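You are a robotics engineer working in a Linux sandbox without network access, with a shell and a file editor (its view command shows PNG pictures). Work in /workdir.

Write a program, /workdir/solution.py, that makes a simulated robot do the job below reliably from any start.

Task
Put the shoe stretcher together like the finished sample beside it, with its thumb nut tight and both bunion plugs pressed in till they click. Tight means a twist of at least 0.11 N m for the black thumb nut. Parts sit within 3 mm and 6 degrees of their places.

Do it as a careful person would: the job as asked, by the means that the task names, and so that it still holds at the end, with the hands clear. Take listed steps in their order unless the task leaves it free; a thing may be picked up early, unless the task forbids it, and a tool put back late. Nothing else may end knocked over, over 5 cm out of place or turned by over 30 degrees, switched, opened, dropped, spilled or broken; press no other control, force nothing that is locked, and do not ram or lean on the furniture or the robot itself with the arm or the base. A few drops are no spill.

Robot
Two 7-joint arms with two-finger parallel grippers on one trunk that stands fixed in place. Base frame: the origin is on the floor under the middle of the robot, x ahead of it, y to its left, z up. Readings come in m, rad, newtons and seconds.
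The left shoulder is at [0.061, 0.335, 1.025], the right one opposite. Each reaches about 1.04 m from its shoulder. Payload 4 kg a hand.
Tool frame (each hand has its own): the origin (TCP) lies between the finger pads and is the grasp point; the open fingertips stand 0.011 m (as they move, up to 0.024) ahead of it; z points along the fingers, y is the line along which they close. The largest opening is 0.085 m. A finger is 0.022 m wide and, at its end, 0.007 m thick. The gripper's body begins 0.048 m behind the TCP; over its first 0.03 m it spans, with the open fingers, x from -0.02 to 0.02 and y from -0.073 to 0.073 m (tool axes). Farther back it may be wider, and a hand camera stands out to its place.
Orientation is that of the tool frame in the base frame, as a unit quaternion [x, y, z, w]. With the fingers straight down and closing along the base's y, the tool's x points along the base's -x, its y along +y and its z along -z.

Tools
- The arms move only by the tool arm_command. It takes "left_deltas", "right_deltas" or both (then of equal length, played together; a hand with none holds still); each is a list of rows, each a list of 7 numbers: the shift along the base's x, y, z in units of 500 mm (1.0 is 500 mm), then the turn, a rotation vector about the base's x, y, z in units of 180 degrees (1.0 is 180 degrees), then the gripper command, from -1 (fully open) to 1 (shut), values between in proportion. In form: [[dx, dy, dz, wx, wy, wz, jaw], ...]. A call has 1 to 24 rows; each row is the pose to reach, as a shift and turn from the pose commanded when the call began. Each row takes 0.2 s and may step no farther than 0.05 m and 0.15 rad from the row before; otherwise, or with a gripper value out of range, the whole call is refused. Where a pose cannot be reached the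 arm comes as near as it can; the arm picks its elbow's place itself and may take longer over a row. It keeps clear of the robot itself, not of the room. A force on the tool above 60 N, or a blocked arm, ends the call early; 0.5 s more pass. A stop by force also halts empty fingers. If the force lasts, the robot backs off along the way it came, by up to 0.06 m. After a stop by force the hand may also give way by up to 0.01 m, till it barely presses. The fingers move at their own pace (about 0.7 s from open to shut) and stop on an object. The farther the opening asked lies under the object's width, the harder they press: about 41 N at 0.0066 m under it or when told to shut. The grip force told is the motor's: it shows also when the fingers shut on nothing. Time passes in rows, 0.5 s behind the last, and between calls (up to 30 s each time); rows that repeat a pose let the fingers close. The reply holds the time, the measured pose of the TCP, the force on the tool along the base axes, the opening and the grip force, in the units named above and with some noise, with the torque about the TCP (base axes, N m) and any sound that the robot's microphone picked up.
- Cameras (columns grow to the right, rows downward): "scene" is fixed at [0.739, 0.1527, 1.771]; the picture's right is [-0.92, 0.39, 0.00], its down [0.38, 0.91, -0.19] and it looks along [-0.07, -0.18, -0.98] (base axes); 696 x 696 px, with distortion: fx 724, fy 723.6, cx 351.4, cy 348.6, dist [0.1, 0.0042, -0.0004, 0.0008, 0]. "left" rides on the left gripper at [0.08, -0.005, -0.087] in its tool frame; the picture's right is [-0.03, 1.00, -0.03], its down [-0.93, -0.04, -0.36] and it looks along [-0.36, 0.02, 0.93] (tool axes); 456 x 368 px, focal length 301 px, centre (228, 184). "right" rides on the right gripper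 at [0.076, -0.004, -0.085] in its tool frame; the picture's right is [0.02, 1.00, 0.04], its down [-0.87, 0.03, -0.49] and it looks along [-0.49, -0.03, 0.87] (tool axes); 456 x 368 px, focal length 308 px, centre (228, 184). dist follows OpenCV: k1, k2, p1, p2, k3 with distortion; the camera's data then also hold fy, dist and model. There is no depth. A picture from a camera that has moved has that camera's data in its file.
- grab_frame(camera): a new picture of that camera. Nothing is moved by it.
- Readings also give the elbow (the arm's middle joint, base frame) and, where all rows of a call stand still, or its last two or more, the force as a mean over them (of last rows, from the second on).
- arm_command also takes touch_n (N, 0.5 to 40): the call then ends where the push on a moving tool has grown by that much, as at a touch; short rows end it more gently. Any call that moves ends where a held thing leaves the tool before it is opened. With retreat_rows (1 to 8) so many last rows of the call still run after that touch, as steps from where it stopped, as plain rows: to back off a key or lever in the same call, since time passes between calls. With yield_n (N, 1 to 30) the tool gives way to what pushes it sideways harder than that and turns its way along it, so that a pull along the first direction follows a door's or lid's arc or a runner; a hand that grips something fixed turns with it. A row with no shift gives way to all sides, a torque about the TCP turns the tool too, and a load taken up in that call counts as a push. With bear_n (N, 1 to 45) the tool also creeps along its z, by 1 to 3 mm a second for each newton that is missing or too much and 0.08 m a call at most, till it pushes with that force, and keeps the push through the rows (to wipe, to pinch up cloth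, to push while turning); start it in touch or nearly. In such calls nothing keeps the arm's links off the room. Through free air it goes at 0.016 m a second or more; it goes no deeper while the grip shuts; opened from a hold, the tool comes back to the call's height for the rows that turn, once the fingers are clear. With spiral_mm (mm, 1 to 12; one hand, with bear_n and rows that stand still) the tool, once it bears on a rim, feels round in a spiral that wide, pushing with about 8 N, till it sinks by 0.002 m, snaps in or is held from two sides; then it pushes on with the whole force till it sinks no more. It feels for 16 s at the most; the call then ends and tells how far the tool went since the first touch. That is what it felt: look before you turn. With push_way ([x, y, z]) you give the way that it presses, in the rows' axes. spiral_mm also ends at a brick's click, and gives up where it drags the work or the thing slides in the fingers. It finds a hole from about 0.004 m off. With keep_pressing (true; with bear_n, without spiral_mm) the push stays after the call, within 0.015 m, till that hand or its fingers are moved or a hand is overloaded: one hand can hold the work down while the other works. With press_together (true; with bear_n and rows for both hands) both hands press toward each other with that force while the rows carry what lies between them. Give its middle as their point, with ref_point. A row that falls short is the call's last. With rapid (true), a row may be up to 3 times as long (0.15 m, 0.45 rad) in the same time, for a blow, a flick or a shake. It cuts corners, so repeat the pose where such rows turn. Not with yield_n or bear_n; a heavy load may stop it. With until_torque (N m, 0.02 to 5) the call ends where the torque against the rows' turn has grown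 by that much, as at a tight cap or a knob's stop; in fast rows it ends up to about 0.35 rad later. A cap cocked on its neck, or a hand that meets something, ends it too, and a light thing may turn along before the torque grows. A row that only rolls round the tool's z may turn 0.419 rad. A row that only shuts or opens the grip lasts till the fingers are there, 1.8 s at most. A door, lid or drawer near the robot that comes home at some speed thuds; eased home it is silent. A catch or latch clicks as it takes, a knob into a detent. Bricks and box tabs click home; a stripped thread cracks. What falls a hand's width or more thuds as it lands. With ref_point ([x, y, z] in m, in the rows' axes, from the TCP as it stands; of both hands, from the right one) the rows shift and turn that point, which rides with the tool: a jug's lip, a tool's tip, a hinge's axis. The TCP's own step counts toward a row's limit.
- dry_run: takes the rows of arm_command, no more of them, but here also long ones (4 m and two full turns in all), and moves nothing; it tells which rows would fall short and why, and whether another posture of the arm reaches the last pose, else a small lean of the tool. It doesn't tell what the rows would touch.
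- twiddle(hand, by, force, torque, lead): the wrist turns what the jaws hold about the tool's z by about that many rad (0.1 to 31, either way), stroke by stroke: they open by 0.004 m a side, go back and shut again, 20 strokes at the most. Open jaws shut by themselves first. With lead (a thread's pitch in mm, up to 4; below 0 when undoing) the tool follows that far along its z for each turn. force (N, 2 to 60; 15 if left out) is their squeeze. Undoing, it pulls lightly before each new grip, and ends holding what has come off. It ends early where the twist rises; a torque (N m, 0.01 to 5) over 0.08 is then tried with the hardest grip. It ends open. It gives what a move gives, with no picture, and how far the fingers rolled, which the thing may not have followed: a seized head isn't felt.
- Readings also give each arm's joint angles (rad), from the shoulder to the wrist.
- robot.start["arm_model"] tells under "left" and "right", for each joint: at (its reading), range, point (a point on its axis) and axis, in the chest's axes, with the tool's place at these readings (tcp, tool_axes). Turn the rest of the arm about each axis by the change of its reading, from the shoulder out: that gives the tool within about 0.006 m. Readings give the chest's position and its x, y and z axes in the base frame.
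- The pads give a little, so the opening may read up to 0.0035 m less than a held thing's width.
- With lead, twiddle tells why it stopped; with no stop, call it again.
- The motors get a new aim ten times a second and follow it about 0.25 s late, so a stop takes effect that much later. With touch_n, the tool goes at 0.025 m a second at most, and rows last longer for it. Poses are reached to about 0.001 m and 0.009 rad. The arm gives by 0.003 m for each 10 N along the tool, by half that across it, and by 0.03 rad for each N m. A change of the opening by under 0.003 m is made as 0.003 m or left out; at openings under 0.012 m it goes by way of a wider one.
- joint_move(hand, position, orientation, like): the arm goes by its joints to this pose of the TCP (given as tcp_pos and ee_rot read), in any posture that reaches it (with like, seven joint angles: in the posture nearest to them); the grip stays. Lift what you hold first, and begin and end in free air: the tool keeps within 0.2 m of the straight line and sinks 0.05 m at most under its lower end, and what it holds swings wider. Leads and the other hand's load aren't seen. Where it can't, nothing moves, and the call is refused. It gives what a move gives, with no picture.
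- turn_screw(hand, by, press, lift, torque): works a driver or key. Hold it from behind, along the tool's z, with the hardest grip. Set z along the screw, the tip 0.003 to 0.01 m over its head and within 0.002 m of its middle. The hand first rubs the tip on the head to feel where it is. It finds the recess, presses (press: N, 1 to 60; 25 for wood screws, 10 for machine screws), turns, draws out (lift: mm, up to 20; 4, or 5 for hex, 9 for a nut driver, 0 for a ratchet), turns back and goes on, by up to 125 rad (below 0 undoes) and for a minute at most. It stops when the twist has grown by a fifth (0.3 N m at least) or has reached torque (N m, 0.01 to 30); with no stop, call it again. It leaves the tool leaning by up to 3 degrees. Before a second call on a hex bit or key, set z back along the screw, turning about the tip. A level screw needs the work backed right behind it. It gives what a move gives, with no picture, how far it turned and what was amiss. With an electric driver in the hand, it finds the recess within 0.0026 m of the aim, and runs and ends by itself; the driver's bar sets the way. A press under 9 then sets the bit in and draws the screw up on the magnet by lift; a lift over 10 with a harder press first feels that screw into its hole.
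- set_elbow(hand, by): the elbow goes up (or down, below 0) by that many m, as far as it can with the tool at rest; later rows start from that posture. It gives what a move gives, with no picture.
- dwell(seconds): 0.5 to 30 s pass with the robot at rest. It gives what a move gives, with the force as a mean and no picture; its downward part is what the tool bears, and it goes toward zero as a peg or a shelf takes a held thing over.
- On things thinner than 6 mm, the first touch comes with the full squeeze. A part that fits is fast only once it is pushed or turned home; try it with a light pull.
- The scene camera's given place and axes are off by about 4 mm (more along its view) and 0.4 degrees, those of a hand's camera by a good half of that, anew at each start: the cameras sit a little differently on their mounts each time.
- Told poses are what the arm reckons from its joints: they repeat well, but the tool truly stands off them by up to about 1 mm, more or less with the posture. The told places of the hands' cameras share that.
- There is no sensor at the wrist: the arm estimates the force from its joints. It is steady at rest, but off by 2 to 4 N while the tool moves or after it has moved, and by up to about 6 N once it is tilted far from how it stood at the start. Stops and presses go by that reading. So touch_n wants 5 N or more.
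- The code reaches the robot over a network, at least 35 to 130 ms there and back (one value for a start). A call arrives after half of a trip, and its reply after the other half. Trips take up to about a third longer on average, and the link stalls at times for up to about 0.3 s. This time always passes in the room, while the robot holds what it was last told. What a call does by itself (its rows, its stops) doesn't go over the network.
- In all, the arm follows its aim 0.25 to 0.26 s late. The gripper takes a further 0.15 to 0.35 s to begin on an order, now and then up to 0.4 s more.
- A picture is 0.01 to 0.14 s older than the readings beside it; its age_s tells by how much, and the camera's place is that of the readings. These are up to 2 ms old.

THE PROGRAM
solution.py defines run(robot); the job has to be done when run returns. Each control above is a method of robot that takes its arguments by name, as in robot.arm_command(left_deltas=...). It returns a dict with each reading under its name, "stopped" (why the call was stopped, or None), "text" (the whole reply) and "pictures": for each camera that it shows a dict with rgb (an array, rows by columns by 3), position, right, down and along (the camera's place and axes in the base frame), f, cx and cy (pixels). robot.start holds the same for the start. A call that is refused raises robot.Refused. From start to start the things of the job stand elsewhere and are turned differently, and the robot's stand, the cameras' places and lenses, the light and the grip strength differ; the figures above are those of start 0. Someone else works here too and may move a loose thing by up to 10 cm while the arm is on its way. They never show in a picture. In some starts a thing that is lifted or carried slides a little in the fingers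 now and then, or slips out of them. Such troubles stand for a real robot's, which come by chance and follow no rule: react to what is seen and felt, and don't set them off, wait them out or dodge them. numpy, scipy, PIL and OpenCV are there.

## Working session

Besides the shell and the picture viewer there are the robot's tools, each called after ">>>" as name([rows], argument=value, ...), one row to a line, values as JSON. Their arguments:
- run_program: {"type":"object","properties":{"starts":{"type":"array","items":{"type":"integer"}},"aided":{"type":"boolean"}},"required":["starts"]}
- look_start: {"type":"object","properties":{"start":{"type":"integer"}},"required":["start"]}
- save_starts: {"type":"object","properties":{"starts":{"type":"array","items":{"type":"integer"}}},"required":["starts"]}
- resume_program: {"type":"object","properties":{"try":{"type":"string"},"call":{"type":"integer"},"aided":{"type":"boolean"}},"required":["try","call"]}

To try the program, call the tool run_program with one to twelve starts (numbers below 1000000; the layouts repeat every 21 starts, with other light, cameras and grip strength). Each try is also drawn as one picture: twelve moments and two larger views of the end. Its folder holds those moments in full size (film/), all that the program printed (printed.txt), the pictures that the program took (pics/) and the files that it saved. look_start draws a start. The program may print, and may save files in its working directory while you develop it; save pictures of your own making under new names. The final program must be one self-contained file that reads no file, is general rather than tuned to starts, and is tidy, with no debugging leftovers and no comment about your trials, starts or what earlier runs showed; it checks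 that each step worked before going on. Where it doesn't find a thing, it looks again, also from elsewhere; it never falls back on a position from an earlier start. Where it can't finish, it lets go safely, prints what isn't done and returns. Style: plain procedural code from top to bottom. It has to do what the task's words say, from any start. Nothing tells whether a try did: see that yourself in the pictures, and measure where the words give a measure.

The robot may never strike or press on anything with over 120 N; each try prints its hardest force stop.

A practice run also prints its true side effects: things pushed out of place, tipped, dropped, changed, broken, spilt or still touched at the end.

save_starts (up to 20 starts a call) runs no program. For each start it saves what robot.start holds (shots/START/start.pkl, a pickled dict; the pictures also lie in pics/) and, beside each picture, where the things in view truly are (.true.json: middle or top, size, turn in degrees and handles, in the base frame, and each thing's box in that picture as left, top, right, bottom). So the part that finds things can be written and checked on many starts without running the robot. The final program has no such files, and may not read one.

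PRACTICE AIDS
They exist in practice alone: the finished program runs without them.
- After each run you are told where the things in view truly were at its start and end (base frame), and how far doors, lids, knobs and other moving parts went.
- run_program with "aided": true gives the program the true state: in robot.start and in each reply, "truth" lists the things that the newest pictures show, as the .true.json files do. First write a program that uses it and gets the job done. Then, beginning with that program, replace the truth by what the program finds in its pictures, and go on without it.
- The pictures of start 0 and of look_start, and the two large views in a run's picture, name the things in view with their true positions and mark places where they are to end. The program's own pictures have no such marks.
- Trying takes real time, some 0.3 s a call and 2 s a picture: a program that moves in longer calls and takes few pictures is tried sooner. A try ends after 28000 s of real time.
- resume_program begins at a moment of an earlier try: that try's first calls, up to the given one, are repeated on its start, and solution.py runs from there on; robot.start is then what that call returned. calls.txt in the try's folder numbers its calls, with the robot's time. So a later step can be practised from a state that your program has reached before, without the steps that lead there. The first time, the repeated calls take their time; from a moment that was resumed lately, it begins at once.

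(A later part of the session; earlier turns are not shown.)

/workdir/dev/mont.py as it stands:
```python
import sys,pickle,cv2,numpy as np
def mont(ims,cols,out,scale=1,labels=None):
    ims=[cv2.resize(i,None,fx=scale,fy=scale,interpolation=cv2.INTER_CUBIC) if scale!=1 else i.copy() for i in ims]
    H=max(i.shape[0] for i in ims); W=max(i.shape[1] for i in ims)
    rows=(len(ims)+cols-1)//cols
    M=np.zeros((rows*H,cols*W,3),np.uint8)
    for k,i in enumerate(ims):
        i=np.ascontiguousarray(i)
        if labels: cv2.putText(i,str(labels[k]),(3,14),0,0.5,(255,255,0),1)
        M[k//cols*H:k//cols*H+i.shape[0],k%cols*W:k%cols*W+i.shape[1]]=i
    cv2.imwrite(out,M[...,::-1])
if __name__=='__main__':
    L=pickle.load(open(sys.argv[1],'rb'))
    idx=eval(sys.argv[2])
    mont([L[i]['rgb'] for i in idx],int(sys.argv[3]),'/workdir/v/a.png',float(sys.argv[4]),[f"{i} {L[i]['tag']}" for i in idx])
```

View /workdir/v/a.png

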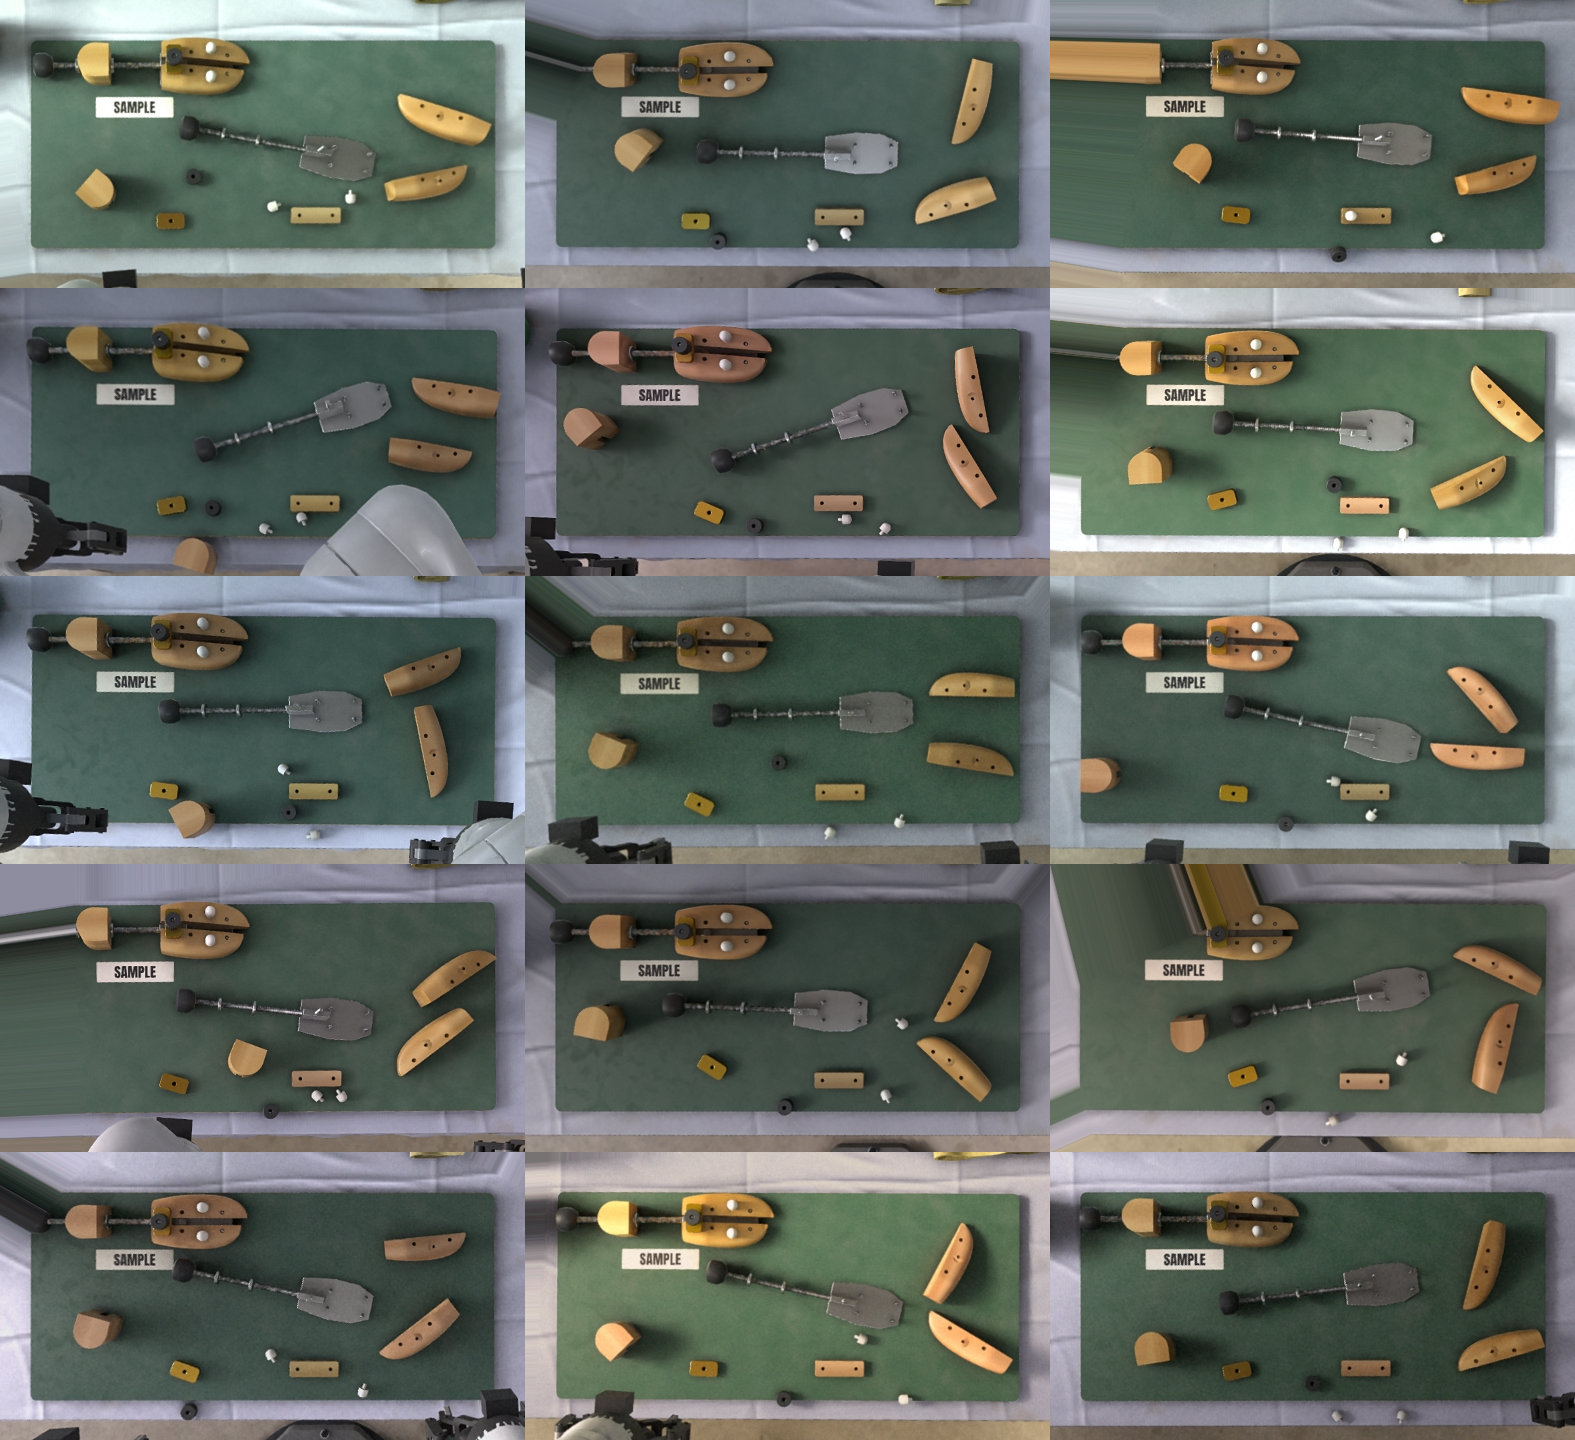

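```bash
cd /workdir && ls && cat mk.sh && cat src/10_base.py src/20_shapes.py
```

```text
__pycache__
dev
mk.sh
pics
runs
shots
solution.py
src
start0
v
#!/bin/bash
# mk.sh            -> final program;  mk.sh FILES -> program with dev files appended
cd /workdir; cat src/*.py "$@" > solution.py; python3 -m py_compile solution.py
"""Puts a shoe stretcher together: toe blocks, heel, bridge plate, thumb nut and two bunion plugs."""
import itertools

import cv2
import numpy as np
from numpy.linalg import inv, norm
from scipy.interpolate import PchipInterpolator
from scipy.spatial import ConvexHull
from scipy.spatial.transform import Rotation

MM = 0.001
PI = np.pi
UP = np.array([0.0, 0.0, 1.0])
DOWN = np.diag([-1.0, 1.0, -1.0, 1.0])      # fingers straight down, camera toward the robot
SIDE = {'left': 1, 'right': -1}
UPPER_ARM, FOREARM, WRIST_TO_TCP = 0.4208, 0.3143, 0.3095
FULL_OPENING = 0.085

STATE = {}      # the robot, its last readings, the cameras' mounts, the board and the parts' size
SHAPE = {}      # name -> the convex pieces and hole rims of that thing, in its own frame
PLACE = {}      # name -> the pose of that thing in the base frame, as last seen


class Trouble(Exception):
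    """A step did not work."""


# ---------------------------------------------------------------- poses (4 x 4 matrices)

def unit(v):
    return np.asarray(v, float) / (norm(v) + 1e-12)


def wrap(angle):
    return (angle + PI) % (2 * PI) - PI


def shift(x=0.0, y=0.0, z=0.0):
    T = np.eye(4)
    T[:3, 3] = x, y, z
    return T


def turn(x=0.0, y=0.0, z=0.0):
    T = np.eye(4)
    T[:3, :3] = cv2.Rodrigues(np.array([x, y, z], float))[0]
    return T


def at(T, point):
    """The pose T, moved to that point."""
    return shift(*(point - T[:3, 3])) @ T


def put(T, points):
    return np.asarray(points) @ T[:3, :3].T + T[:3, 3]


def rotvec(T):
    return Rotation.from_matrix(T[:3, :3]).as_rotvec()


def between(a, b):
    """The shortest turn from direction a to direction b, as a rotation vector."""
    c = np.array([a[1] * b[2] - a[2] * b[1], a[2] * b[0] - a[0] * b[2], a[0] * b[1] - a[1] * b[0]])
    return unit(c) * np.arctan2(norm(c), np.dot(a, b))


def heading(T):
    return np.arctan2(T[1, 0], T[0, 0])


def apart(A, B):
    return norm(A[:3, 3] - B[:3, 3])


# ---------------------------------------------------------------- shapes (drawn in mm)
# A part stands on z = 0 and its x points toward the stretcher's toe.
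# A plug's origin lies under its head, and its z runs from the stem to the dome.

TOE_STATIONS = np.array([0, .12, .25, .36, .5, .62, .74, .84, .91, .96, .985, 1])
TOE_WIDTHS = [28.6, 32.3, 35.1, 36.5, 37.3, 36.9, 34.4, 29.8, 23.9, 16.9, 10.7, 6.1]
TOES = {'long toe block': (1, 139.2), 'short toe block': (-1, 129.8)}   # side of the spindle, length
PLUGS = ('first plug', 'second plug')
SPINDLE, HEEL, BRIDGE, NUT = 'spindle', 'heel block', 'bridge plate', 'thumb nut'
SEAT = {'long toe block': (55.6, 14.4, 2.8), 'short toe block': (55.6, -14.4, 2.8),
        HEEL: (-123.7, 0, 0), BRIDGE: (0, 0, 42.8), NUT: (0, 0, 51.3),
        PLUGS[0]: (57.5, 22.05, 30.2), PLUGS[1]: (57.5, -22.05, 30.2)}     # from the foot of the stud


def solid(rings, size):
    """A convex piece, lofted over rings of points; each edge knows the planes of its two faces."""
    g = np.asarray(rings, float) * size * MM
    count, n = g.shape[:2]
    v, ahead = g.reshape(-1, 3), np.roll(g, -1, 1)
    caps = np.cross(g, ahead).sum(1)
    faces = np.concatenate([np.tile(-caps[0], (1, n, 1)), np.cross(ahead[1:] - g[:-1], g[1:] - ahead[:-1]),
                            np.tile(caps[-1], (1, n, 1))])
    faces *= np.sign(caps[-1] @ (g[-1] - g[0]).mean(0)) / (norm(faces, axis=2, keepdims=True) + 1e-18)
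    index = np.arange(count * n).reshape(count, n)
    a = np.r_[index.ravel(), index[:-1].ravel()]
    b = np.r_[np.roll(index, -1, 1).ravel(), index[1:].ravel()]
    normals = np.stack([np.concatenate([faces[:-1], faces[1:-1]]),
                        np.concatenate([faces[1:], np.roll(faces[1:-1], 1, 1)])]).reshape(2, -1, 3)
    return dict(v=v, a=v[a], b=v[b], normals=normals, sharp=np.sum(normals[0] * normals[1], 1) < 0.5,
                planes=np.unique(ConvexHull(v).equations.round(6), axis=0))


def circle(radius, n):
    angle = np.arange(n) * 2 * PI / n
    return radius * np.c_[np.cos(angle), np.sin(angle)]


def rim(points, size):
    """The edge of a hole, counter-clockwise as seen from outside."""
    v = np.asarray(points, float) * size * MM
    return dict(v=v, a=v, b=np.roll(v, -1, 0), facing=unit(np.cross(v, np.roll(v, -1, 0)).sum(0)))


def hole(x, y, z, radius, slope=0.0):
    c = circle(radius, 16)
    return np.c_[c + [x, y], z + slope * c[:, 0]]


def prism(outline, low, high):
    return np.array([[(x, y, z) for x, y in outline] for z in (low, high)])


def lathe(profile, n=24):
    return np.array([np.c_[circle(radius, n), np.full(n, z)] for radius, z in profile])


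def rounded(half_x, half_y, radius):
    corners = [(1, 1), (-1, 1), (-1, -1), (1, -1)]
    return [(sx * (half_x - radius) + radius * np.cos(a), sy * (half_y - radius) + radius * np.sin(a))
            for k, (sx, sy) in enumerate(corners) for a in (k + np.linspace(0, 1, 5)) * PI / 2]


def moved(shape, T):
    """The same shape, given in another frame."""
    pieces = []
    for piece in shape:
        piece = dict(piece, **{key: put(T, piece[key]) for key in 'vab'})
        if 'planes' in piece:
            piece.update(normals=piece['normals'] @ T[:3, :3].T, planes=piece['planes'] @ inv(T))
        else:
            piece.update(facing=T[:3, :3] @ piece['facing'])
        pieces.append(piece)
    return pieces


def toe_top(x):
    return min(40.0, 40.0 - 0.311 * (x + 39.8))


def toe_shape(side, length, size):
    """A toe block; its origin lies midway between its two pin holes."""
    stations = -74.4 + TOE_STATIONS * length
    stations[2] = -39.8
    xs = np.sort(np.r_[stations, (stations[1:] + stations[:-1]) / 2])
    arc = np.linspace(0, PI / 2, 9)
    rings = []
    for x, width in zip(xs, PchipInterpolator(stations, TOE_WIDTHS)(xs)):
        across = np.r_[0, 0.88, 0.965, np.abs(np.cos(arc)) ** 0.455]
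        up = np.r_[0, 0, 0.048, 0.12 + 0.88 * np.sin(arc) ** 0.455]
        rings.append(np.c_[np.full(12, x), side * (width * across - 8.63), toe_top(x) * up])
    holes = [hole(x, 0, toe_top(x), 3.07, -0.311) for x in (-28.6, 28.6)] + [hole(1.9, side * 7.65, 27.35, 2.45)]
    return [solid(rings, size)] + [rim(points, size) for points in holes]


def spindle_shape(size):
    """The spindle; its origin lies under the stud."""
    edge = [(-21, 25.5), (28.9, 33.25), (68.8, 31.3), (95.4, 18.9)]
    pieces = [prism(edge + [(x, -y) for x, y in edge[::-1]], 0, 2.7),
              prism([(-21, 4.65), (21.1, 4.65), (21.1, -4.65), (-21, -4.65)], 2.7, 31.3),
              lathe([(2.9, 31.3), (2.9, 62.5), (1.9, 63.5)], 12)]
    pieces += [lathe([(2.5, 2.7), (2.5, 18), (1.3, 21)], 12) + [x, y, 0] for x in (27, 84.2) for y in (14.4, -14.4)]
    turned = [[(4, -189.2), (4, -21)], [(10.2, -98.8), (10.2, -94.2)], [(10.2, -153.2), (10.2, -148.6)],
              [(7.3, -221.8), (17.6, -215.3), (19.1, -205.5), (17.6, -195.7), (9.6, -189.2)]]
    pieces += [lathe(profile)[..., [2, 0, 1]] + [0, 0, 19.5] for profile in turned]
    return [solid(rings, size) for rings in pieces]


def seat(name):
    """The place of a part on the spindle."""
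    return shift(*np.multiply(SEAT[name], STATE['size'] * MM))


def make_shapes(size):
    STATE['size'] = size
    for name, (side, length) in TOES.items():
        SHAPE[name] = toe_shape(side, length, size)
    SHAPE[SPINDLE] = spindle_shape(size)
    back = [(3 - 26.8 * np.cos(a), 25.75 * np.sin(a)) for a in np.linspace(-PI / 2, PI / 2, 21)]
    SHAPE[HEEL] = [solid(prism([(23.8, -24.8)] + back + [(23.8, 24.8)], 0, 49.6), size),
                   rim([(23.8, 5.2, 0), (23.8, 5.2, 23.9), (23.8, -5.2, 23.9), (23.8, -5.2, 0)], size)]
    SHAPE[BRIDGE] = [solid(prism(rounded(12.2, 22, 5.9), 0, 8.4), size), rim(hole(0, 0, 8.4, 3.3), size)]
    SHAPE[NUT] = [solid(lathe([(12.35, 0), (12.35, 13)]), size), rim(hole(0, 0, 13, 3.3), size)]
    for name in PLUGS:
        SHAPE[name] = [solid(lathe([(7.75, 0), (7.75, 8.45), (6.5, 11.1), (3.9, 12.9), (0.8, 13.7)]), size),
                       solid(lathe([(1.4, -7.7), (2.45, -6.5), (2.45, 0)], 12), size)]
    SHAPE['holder'] = [solid(prism(rounded(36, 12.5, 2), 0, 10), size)]
    SHAPE['sample'] = SHAPE[SPINDLE] + [piece for name in SEAT for piece in moved(SHAPE[name], seat(name))]


def tip_lead(width):
    """How far the fingertips stand ahead of the TCP at that opening."""
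    return (np.sqrt(57.15 ** 2 - (width / MM / 2 - 5.2) ** 2) - 32.55) * MM


def finger_shape(width):
    """The pads and the plates behind them, in the tool frame."""
    tip, half = tip_lead(width) / MM, width / MM / 2
    outline = [(x, z + tip - 10) for x, z in rounded(10.89, 10, 4.87)[:10]] + [(-10.89, tip - 37.2), (10.89, tip - 37.2)]
    return [solid(prism(outline, side * (half + near), side * (half + far))[..., [0, 2, 1]], 1)
            for side in (1, -1) for near, far in ((-0.08, 1.36), (1.36, 6.53))]


def knuckle_shape(width):
    """Roughly the rest of the fingers, in the tool frame."""
    tip, half = tip_lead(width) / MM, width / MM / 2
    support = [(half + 6, tip - 6), (half + 13.5, tip - 6), (half + 13.5, tip - 37), (half + 6, tip - 37)]
    links = [(half, tip - 37), (half + 14, tip - 37), (half + 31, tip - 44), (half / 3 + 61, -72), (half / 3 + 55, -90), (5, -90)]
    return [solid(prism(np.multiply(outline, [side, 1]), -thick, thick)[..., [2, 0, 1]], 1)
            for side in (1, -1) for outline, thick in ((support, 7.5), (links, 17))]
```

```bash
cd /workdir && cat src/30_fit.py src/40_arm.py
```

```text
# ---------------------------------------------------------------- fitting shapes to pictures

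COLOUR_AXES = np.array([[1 / 3, 1 / 3, 1 / 3], [1.6, -1.6, 0], [0.5, 0.5, -1]], np.float32).T


def told_camera(picture):
    T = shift(*picture['position'])
    T[:3, :3] = Rotation.from_matrix(np.array([picture['right'], picture['down'], picture['along']]).T).as_matrix()
    return T


def make_view(picture, T):
    """A picture with its camera's pose, its linear light and the shapes that are known to be in the way."""
    light = cv2.GaussianBlur((picture['rgb'].astype(np.float32) / 255) ** 2.2, (0, 0), 0.6)
    return dict(picture, T=T, light=light, cover=[])


def project(view, points):
    c = (np.asarray(points) - view['T'][:3, 3]) @ view['T'][:3, :3]
    depth = np.maximum(c[..., 2], 1e-3)
    x, y = c[..., 0] / depth, c[..., 1] / depth
    if view.get('dist') is not None:
        k1, k2, p1, p2, k3 = view['dist']
        r = np.minimum(x * x + y * y, 1.0)
        gain = 1 + r * (k1 + r * (k2 + r * k3))
        x, y = x * gain + 2 * p1 * x * y + p2 * (r + 2 * x * x), y * gain + p1 * (r + 2 * y * y) + 2 * p2 * x * y
    return np.stack([view['f'] * x + view['cx'] - 0.5, view.get('fy', view['f']) * y + view['cy'] - 0.5], -1)


def in_picture(view, pixels, border=3):
    rows, columns = view['rgb'].shape[:2]
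    return np.all((pixels > border) & (pixels < np.array([columns, rows]) - 1 - border), -1)


def read_pixels(image, pixels):
    pixels = pixels.astype(np.float32)
    return cv2.remap(image, pixels[..., 0], pixels[..., 1], cv2.INTER_LINEAR, borderMode=cv2.BORDER_REPLICATE)


def hidden(points, eye, shape, margin):
    """Which points the shape, grown by the margin, hides from the eye."""
    result = np.zeros(len(points), bool)
    rays = (points - eye) / norm(points - eye, axis=1, keepdims=True)
    for piece in shape:
        middle = piece['v'].mean(0)
        radius = norm(piece['v'] - middle, axis=1).max() + abs(margin)
        near = np.sum((middle - eye) ** 2) - (rays @ (middle - eye)) ** 2 < radius ** 2
        if 'planes' in piece and near.any():
            planes = piece['planes']
            a = points[near] @ planes[:, :3].T + planes[:, 3] - margin
            b = planes[:, :3] @ eye + planes[:, 3] - margin
            t = a / (a - b + 1e-15)
            enters = np.where(a > 0, np.where(b > 0, 2, t), 0).max(1)
            result[near] |= enters < np.where((a <= 0) & (b > 0), t, 1).min(1)
    return result


def outline_points(shape, eye, gap):
    """Points along the edges of a shape that the eye sees, and the edges' directions."""
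    points, ways = [np.zeros((0, 3))], [np.zeros((0, 3))]
    for piece in shape:
        sight = unit(eye - piece['v'].mean(0))
        if 'planes' in piece:
            front = np.sum(piece['normals'] * (eye - piece['a']), 2) > 0
            shown = (front[0] != front[1]) | (front[0] & piece['sharp'])
        else:
            shown = np.full(len(piece['a']), sight @ piece['facing'] > 0.35)
        if shown.any():
            start, way = piece['a'][shown], (piece['b'] - piece['a'])[shown]
            length = norm(np.cross(way, sight), axis=1) + 1e-9
            end = np.cumsum(length)
            along = np.arange(gap / 2, end[-1], gap)
            k = np.searchsorted(end, along)
            found = start[k] + way[k] * (1 - (end[k] - along) / length[k])[:, None]
            others = [other for other in shape if other is not piece]
            seen = ~hidden(found, eye, others, -0.15 * MM if 'planes' in piece else -1.5 * MM)
            points.append(found[seen])
            ways.append(way[k][seen])
    return np.vstack(points), np.vstack(ways)


def nearest_edges(view, pixels, normals, reach):
    """How far along each normal the picture has an edge, and how clear that edge is (0 to 1)."""
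    steps = np.arange(-2 * reach - 1, 2 * reach + 1.01, 0.5)
    lines = pixels[:, None] + normals[:, None] * steps[:, None]
    across = (normals[:, ::-1] * [-1, 1])[:, None]
    light = sum(read_pixels(view['light'], lines + k * across) for k in (-1.2, 0, 1.2)) / 3
    slope = norm((light[:, 2:] - light[:, :-2]) @ COLOUR_AXES, axis=2)
    steps, inner = steps[2:-2], slope[:, 1:-1]
    contrast = (inner / (light[:, 2:-2].mean(2) + 0.02)) ** 2 * (inner >= slope[:, :-2]) * (inner > slope[:, 2:])
    k = np.argmax(contrast / (contrast + 0.04) * np.exp(-0.5 * (steps / reach) ** 2), 1)
    row = np.arange(len(k))
    before, peak, after = slope[row, k], slope[row, k + 1], slope[row, k + 2]
    offset = steps[k] + 0.25 * np.clip((before - after) / (before - 2 * peak + after - 1e-9), -1, 1)
    return offset, contrast[row, k] / (contrast[row, k] + 0.01)


def match_edges(view, shape, T, reach):
    """The shape's visible edge points, their normals in the picture, and the edges found near them."""
    eye = view['T'][:3, 3]
    points, ways = outline_points(shape, put(inv(T), eye), min(2.5 * apart(T, view['T']) / view['f'], 2 * MM))
    points = put(T, points)
    pixels = project(view, points)
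    seen = in_picture(view, pixels) & ~hidden(points, eye, view['cover'], MM)
    if seen.sum() < 8:
        return None
    points, pixels = points[seen], pixels[seen]
    along = project(view, points + 1e-3 * ways[seen] @ T[:3, :3].T) - pixels
    normals = along[:, ::-1] * [1, -1] / (norm(along, axis=1, keepdims=True) + 1e-15)
    return (points, normals) + nearest_edges(view, pixels, normals, reach)


def fit(views, shape, start, leeway, reaches=(6, 4, 3, 2, 1.5, 1), frame=None, growth=1e-6):
    """Moves a shape from its start till its edges lie on those in the views.

    leeway: how far it is likely to be off along and about the axes of the frame (the base's axes at the
    shape's origin, if none is given); growth: how far its size is.
    Gives the pose, the share of its edges that the views bear out, and the factor on its size.
    """
    frame = shift(*start[:3, 3]) if frame is None else frame
    stiffness = 1 / (np.r_[leeway, growth] + 1e-7) ** 2
    x, share = np.zeros(7), 0.0
    for reach in reaches:
        change = pose_change(frame, x)
        nudges = [pose_change(frame, x + 1e-6 * axis) @ inv(change) for axis in np.eye(7)]
        rows = []
        for view in views:
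            match = match_edges(view, shape, change @ start, reach)
            if match:
                points, normals, offset, clarity = match
                drift = project(view, np.array([put(nudge, points) for nudge in nudges])) - project(view, points)
                rows.append(np.c_[np.sum(drift * normals, 2).T / 1e-6, -offset, clarity])
        if not rows:
            return start, 0.0, 1.0
        rows = np.vstack(rows)
        slopes, miss, clarity = rows[:, :7], rows[:, 7], rows[:, 8]
        for _ in range(3):
            weight = clarity / (1 + (miss / (0.4 * reach)) ** 2) / 4
            step = -np.linalg.solve(slopes.T @ (slopes * weight[:, None]) + np.diag(stiffness),
                                    slopes.T @ (weight * miss) + stiffness * x)
            x, miss = x + step, miss + slopes @ step
        share = np.mean(clarity * (np.abs(miss) < 1))
    return pose_change(frame, np.r_[x[:6], 0]) @ start, share, 1 + x[6]


def pose_change(frame, x):
    return frame @ shift(*x[:3]) @ turn(*x[3:6]) @ np.diag([1 + x[6]] * 3 + [1]) @ inv(frame)


# ---------------------------------------------------------------- the arms

def call(control, **arguments):
    """Runs one of the robot's controls and keeps its readings."""
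    robot = STATE['robot']
    try:
        reply = getattr(robot, control)(**arguments)
    except robot.Refused as refusal:
        raise Trouble(f'the robot refused {control}: {refusal}')
    STATE['readings'].update(reply)
    return reply


def reading(hand, what):
    return np.array(STATE['readings'][f'{hand}_{what}'])


def tool(hand):
    T = shift(*reading(hand, 'tcp_pos'))
    T[:3, :3] = Rotation.from_quat(reading(hand, 'ee_rot')).as_matrix()
    return T


def posture(hand, T):
    """The arm's stretch and its wrist's bend and roll at a tool pose, with the elbow up and outward."""
    shoulder = np.array([0.06, 0.33 * SIDE[hand], 1.025])
    wrist = T[:3, 3] - WRIST_TO_TCP * T[:3, 2]
    stretch, way = norm(wrist - shoulder), unit(wrist - shoulder)
    along = min((UPPER_ARM ** 2 - FOREARM ** 2 + stretch ** 2) / (2 * stretch), UPPER_ARM)
    outward = 0.825 * unit(UP - way * way[2]) + 0.565 * SIDE[hand] * unit([-way[1], way[0], 0])
    elbow = shoulder + along * way + np.sqrt(UPPER_ARM ** 2 - along ** 2) * outward
    bend = between(unit(wrist - elbow), T[:3, 2])
    return stretch, norm(bend), SIDE[hand] * np.arctan2(-bend @ T[:3, 0], -bend @ T[:3, 1])


def lean_and_yaw(T):
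    lean = between(-UP, T[:3, 2])
    return lean, heading(turn(*-lean) @ T @ DOWN)


def play(hand, poses, **options):
    """One call of arm_command through these poses."""
    now = tool(hand)
    jaw = float(np.clip(1 - 2 * STATE['opening'][hand] / FULL_OPENING, -1, 1))
    rows = [np.r_[(T[:3, 3] - now[:3, 3]) / 0.5, rotvec(T @ inv(now)) / PI, jaw].tolist() for T in poses]
    return call('arm_command', **{hand + '_deltas': rows}, **options)


def line_to(hand, goal, step):
    """Poses on the straight line to the goal, turning the way round that the wrist allows."""
    now = tool(hand)
    (lean, yaw), (end_lean, end_yaw) = lean_and_yaw(now), lean_and_yaw(goal)
    spin = wrap(end_yaw - yaw)
    if abs(spin) > 0.5:
        wanted = -SIDE[hand] * (posture(hand, goal)[2] - reading(hand, 'joint angles')[6])
        spin = wanted + wrap(spin - wanted)
    count = int(max(apart(goal, now) / step, (abs(spin) + norm(end_lean - lean)) / 0.135)) + 1
    return [shift(*(now[:3, 3] + t * (goal - now)[:3, 3])) @ turn(*(lean + t * (end_lean - lean)))
            @ turn(z=yaw + t * spin) @ DOWN for t in np.arange(1, count + 1) / count]


def move(hand, goal, step=0.04):
    """Moves through free air; raises Trouble where the tool does not get there."""
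    for _ in range(6):
        poses = line_to(hand, goal, step)
        reply = play(hand, poses[:23] + poses[:23][-1:])
        if reply['stopped']:
            raise Trouble(f'the {hand} arm was stopped: {reply["stopped"]}')
        if len(poses) <= 23:
            break
    if apart(tool(hand), goal) > 0.015 or norm(rotvec(goal @ inv(tool(hand)))) > 0.06:
        raise Trouble(f'the {hand} arm fell short')


def settle(hand, goal):
    """Moves to a nearby pose and takes up what is left of the error."""
    for _ in range(4):
        move(hand, goal, 0.01)
        if apart(tool(hand), goal) < 0.3 * MM and norm(rotvec(goal @ inv(tool(hand)))) < 0.005:
            break


def grip(hand, opening):
    """Drives the fingers to that opening and gives the opening that they reached."""
    STATE['opening'][hand] = opening
    play(hand, [tool(hand)] * 3)
    return float(reading(hand, 'gripper_width'))


def calibrate(hand):
    """Finds where the hand's camera really sits, by the open fingers that it sees."""
    picture = call('grab_frame', camera=hand)['pictures'][hand]
    told = inv(tool(hand)) @ told_camera(picture)
    view, fingers = make_view(picture, told), finger_shape(reading(hand, 'gripper_width'))
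    starts = [shift(x, y, 0.7 * x) for x, y in itertools.product(np.arange(-4, 5, 2) * MM, repeat=2)]
    fits = [fit([view], fingers, start, [2 * MM] * 3 + [0.003] * 3, (5, 3, 2, 1, 1), told) for start in starts]
    error, share, _ = max(fits, key=lambda found: found[1])
    STATE['mount'][hand] = inv(error) @ told if share > 0.5 else told
    STATE['told mount'][hand] = told


def look(hand):
    """A new view from a hand's camera."""
    picture = call('grab_frame', camera=hand)['pictures'][hand]
    T = told_camera(picture) @ inv(STATE['told mount'][hand])
    width = reading(hand, 'gripper_width')
    return dict(make_view(picture, T @ STATE['mount'][hand]), tool=T,
                cover=moved(finger_shape(width) + knuckle_shape(width), T))
```

```bash
cd /workdir && cat dev/hook.py dev/expbase.py dev/common.py dev/m.py dev/log.sh
```

```text
# ================= dev hooks
import pickle, time, os
np.set_printoptions(precision=4, suppress=True, linewidth=220)
DEV = dict(n=0, truth={}, log=[], calls=0)
import builtins
def print(*a, **k):
    with open('dev.txt', 'a') as f: builtins.print(*a, file=f)
TRUTH_OFF = {'long toe block': ('long toe block', shift(5.0e-3, -9.95e-3)), 'short toe block': ('short toe block', shift(9.27e-3, 9.97e-3)),
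             'spindle': ('stretcher spindle', shift(61.7e-3)), 'heel block': ('heel block', shift()), 'bridge plate': ('brass bridge plate', shift()),
             'thumb nut': ('black thumb nut', shift())}
def truth_pose(name, truth, k=0):
    if 'plug' in name:
        t = [t for t in truth if 'plug' in t['name']][k]
        return shift(*t['centre']) @ turn(z=np.radians(t['yaw'])) @ turn(x=np.radians(t['tilt'])) @ shift(z=-3.1e-3)
    n, off = TRUTH_OFF[name]
    t = [t for t in truth if t['name'] == n][0]
    return shift(*t['centre'][:2], t['foot_top_z'][0]) @ turn(z=np.radians(t['yaw'])) @ off
def show(T):
    return f'{np.round(T[:3, 3] * 1000, 1)} r{np.round(np.degrees(rotvec(T)), 1)}'
def overlay(view, items, z=2):
    im = cv2.resize(view['rgb'], None, fx=z, fy=z, interpolation=cv2.INTER_CUBIC)
    for shape, T in items:
        m = match_edges(view, shape, T, 1)
        if m:
            for u, off, w in zip(project(view, m[0]), m[2], m[3]):
                cv2.circle(im, tuple(int(v) for v in np.round(((u + .5) * z - .5) * 8)), 7, (0, 255, 255) if abs(off) < 1 and w > 0.3 else (255, 0, 0), -1, cv2.LINE_AA, 3)
    return im
def dump(view, items, tag):
    DEV['n'] += 1
    cv2.imwrite(f'o{DEV["n"]:03d}_{tag.replace(" ", "_")}.jpg', overlay(view, items)[..., ::-1])
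_call = call
def call(control, **a):
    r = _call(control, **a)
    DEV['calls'] += 1
    if r.get('truth'): DEV['truth'] = r['truth']
    opts = {k: v for k, v in a.items() if 'deltas' not in k}
    if control != 'grab_frame' and (opts or r['stopped'] or 'sound' in r['text'] or 'heard' in r['text']):
        h = a.get('hand') or [k for k in a if 'deltas' in k][0][:-7] if control != 'dwell' else 'right'
        extra = [l for l in r['text'].split('\n') if not l.startswith(('left', 'right', 'chest', 'clock'))]
        print(f'   #{DEV["calls"]} t={r.get("clock")} {control} {opts} {h} {show(tool(h))} F{reading(h, "ft_force")} M{reading(h, "ft_torque")} w{reading(h, "gripper_width")}', [e[:260] for e in extra])
    return r
def view_pose(hand, target, R, dist):
    M = STATE['mount'][hand]
    aim = put(M, unit([0, -0.15, 1]) * dist)
    return at(R, target - R[:3, :3] @ aim)
def ok(hand, T):
    s, b, r = posture(hand, T)
    return 0.33 < s < 0.722 and 0.3 < b < 1.95 and abs(r) < 2.8
def goto(hand, T, z=None):
    z = STATE['zb'] + 0.085 if z is None else z
    now = tool(hand)
    if now[2, 3] < z - 0.005: move(hand, at(now, np.r_[now[:2, 3], z]))
    move(hand, at(T, np.r_[T[:2, 3], max(z, T[2, 3])]))
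    if T[2, 3] < z: move(hand, T)
def measure(hand, name, T, G, grow=1e-6, shape=None):
    vs = []
    for dy in (0.04, -0.04, 0):
        P = G @ shift(-0.02, dy, -0.06)
        if not ok(hand, P): print('skip', posture(hand, P)); continue
        (move if vs else goto)(hand, P); vs.append(look(hand))
    try: T = truth_pose(name, DEV['truth']) if 'plug' not in name else T
    except IndexError: pass
    shape = shape or SHAPE[name]
    F, sc, g = fit(vs, shape, T, [.003] * 3 + [0, 0, .05], growth=grow)
    print('measure', name, show(inv(T) @ F), round(sc, 2), g)
    dump(vs[-1], [(shape, F)], name)
    return F
def inhand(hand, name, H):
    v = look(hand)
    F, sc, g = fit([v], SHAPE[name], v['tool'] @ H, [.001, .001, .001, .02, .02, .02], frame=v['tool'])
    print('inhand', name, show(inv(v['tool'] @ H) @ F), round(sc, 2))
    dump(v, [(SHAPE[name], F)], 'held ' + name)
    return inv(v['tool']) @ F
def begin(robot):
    STATE.update(robot=robot, readings=dict(robot.start), opening=dict(left=.085, right=.085), mount={}); STATE['told mount'] = {}
def resume(robot):
    begin(robot); call('dwell', seconds=.5)
    for h in SIDE:
        grip(h, .085)
        move(h, shift(z=.05) @ tool(h))
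        move(h, shift(.62, .25 * SIDE[h], .9) @ DOWN); calibrate(h)
        move(h, shift(.4, .4 * SIDE[h], 1) @ DOWN)
    call('grab_frame', camera='scene'); tr = DEV['truth']
    make_shapes([t for t in tr if 'spindle' in t['name']][0]['size'][0] / 0.315)
    S = truth_pose(SPINDLE, tr); STATE['zb'] = S[2, 3]
    return tr, S
def aim(h, name, H, S, built, ds, seatT=None):
    vs = []; seatT = seat(name) if seatT is None else seatT
    for d in ds:
        (move if vs else goto)(h, S @ d @ seatT @ inv(H)); v = look(h); v['cover'] += moved(SHAPE[name], v['tool'] @ H); vs.append(v)
    S0 = truth_pose(SPINDLE, DEV['truth'])
    S, sc, g = fit(vs, built, S0, [.003, .003, .001, 0, 0, .03]); print('spindle', show(inv(S0) @ S), sc)
    dump(v, [(built, S)], 'spindle')
    return S
def give(hand, force):
    T = tool(hand); p = put(T, [0, 0, .02])
    joints = [([0.06, 0.33 * SIDE[hand], 1.025], 1000), (reading(hand, 'elbow'), 1000), (put(T, [0, 0, -WRIST_TO_TCP]), 400)]
    ws = [np.cross(p - j, force) / k for j, k in joints]
    return sum(np.cross(w, T[:3, 3] - j) for w, (j, k) in zip(ws, joints)), sum(ws)
def press(h, limit, depth):
    start = tool(h); rest = reading(h, 'ft_force'); total = np.zeros(6)
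    for k in range(25):
        now = tool(h); d, w = give(h, -4 * UP)
        goal = at(turn(*w) @ start, np.r_[start[:2, 3], now[2, 3]] + d)
        total += np.r_[(goal - now)[:3, 3], rotvec(goal @ inv(now))]
        r = play(h, line_to(h, goal, .0015) + [goal] * 2)
        F = reading(h, 'mean force') - rest
        print('moved', np.round((tool(h) - start)[:3, 3] * 1000, 1), np.round(rotvec(tool(h) @ inv(start)) * 1000, 1), 'F', np.round(F, 1))
        if 'snap' in r['text'] or F[2] > limit or (start - tool(h))[2, 3] > depth: break
    now = tool(h); back = at(turn(*-total[3:]) @ now, now[:3, 3] - total[:3] + (now - start)[:3, 3])
    play(h, line_to(h, back, .005) + [back] * 2)
    print('after', np.round((tool(h) - start)[:3, 3] * 1000, 1), reading(h, 'ft_force'))
    call('grab_frame', camera=h); print([t for t in DEV['truth'] if 'plug' in t['name']][:1])
import sys,json,pickle,time,glob; sys.path[:0]=['/workdir/dev']
exec(''.join(open(f).read() for f in sorted(glob.glob('/workdir/src/*.py')))+open('/workdir/dev/hook.py').read())
print=builtins.print
from mont import mont
def shot(s):
    st=pickle.load(open(f'/workdir/shots/{s}/start.pkl','rb')); T={}
    for c in ('scene','left','right'):
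        for t in json.load(open(f'/workdir/shots/{s}/pics/000_{c}.true.json'))['things']: T[(t['name'],tuple(t['centre']))]=t
    return st,list(T.values())
import sys,cv2,glob,os
sys.path.insert(0,os.path.dirname(__file__))
from mont import mont
fs=[f for a in sys.argv[3:] for f in sorted(glob.glob(a))]
mont([cv2.imread(f)[...,::-1] for f in fs],int(sys.argv[1]),'/workdir/v/a.png',float(sys.argv[2]),[os.path.basename(f)[:-4] for f in fs])
#!/bin/bash
cd /workdir; d=${1:-$(ls -d runs/* | tail -1)}; cat $d/dev.txt | sed "s/the force on the tool changed by as much as was asked; the commanded pose now lies on the row's line, as far along as the tool got/TOUCH/; s/'size': [^]]*], //g; s/'name': //g; s/  */ /g"| cut -c1-${2:-300}
```

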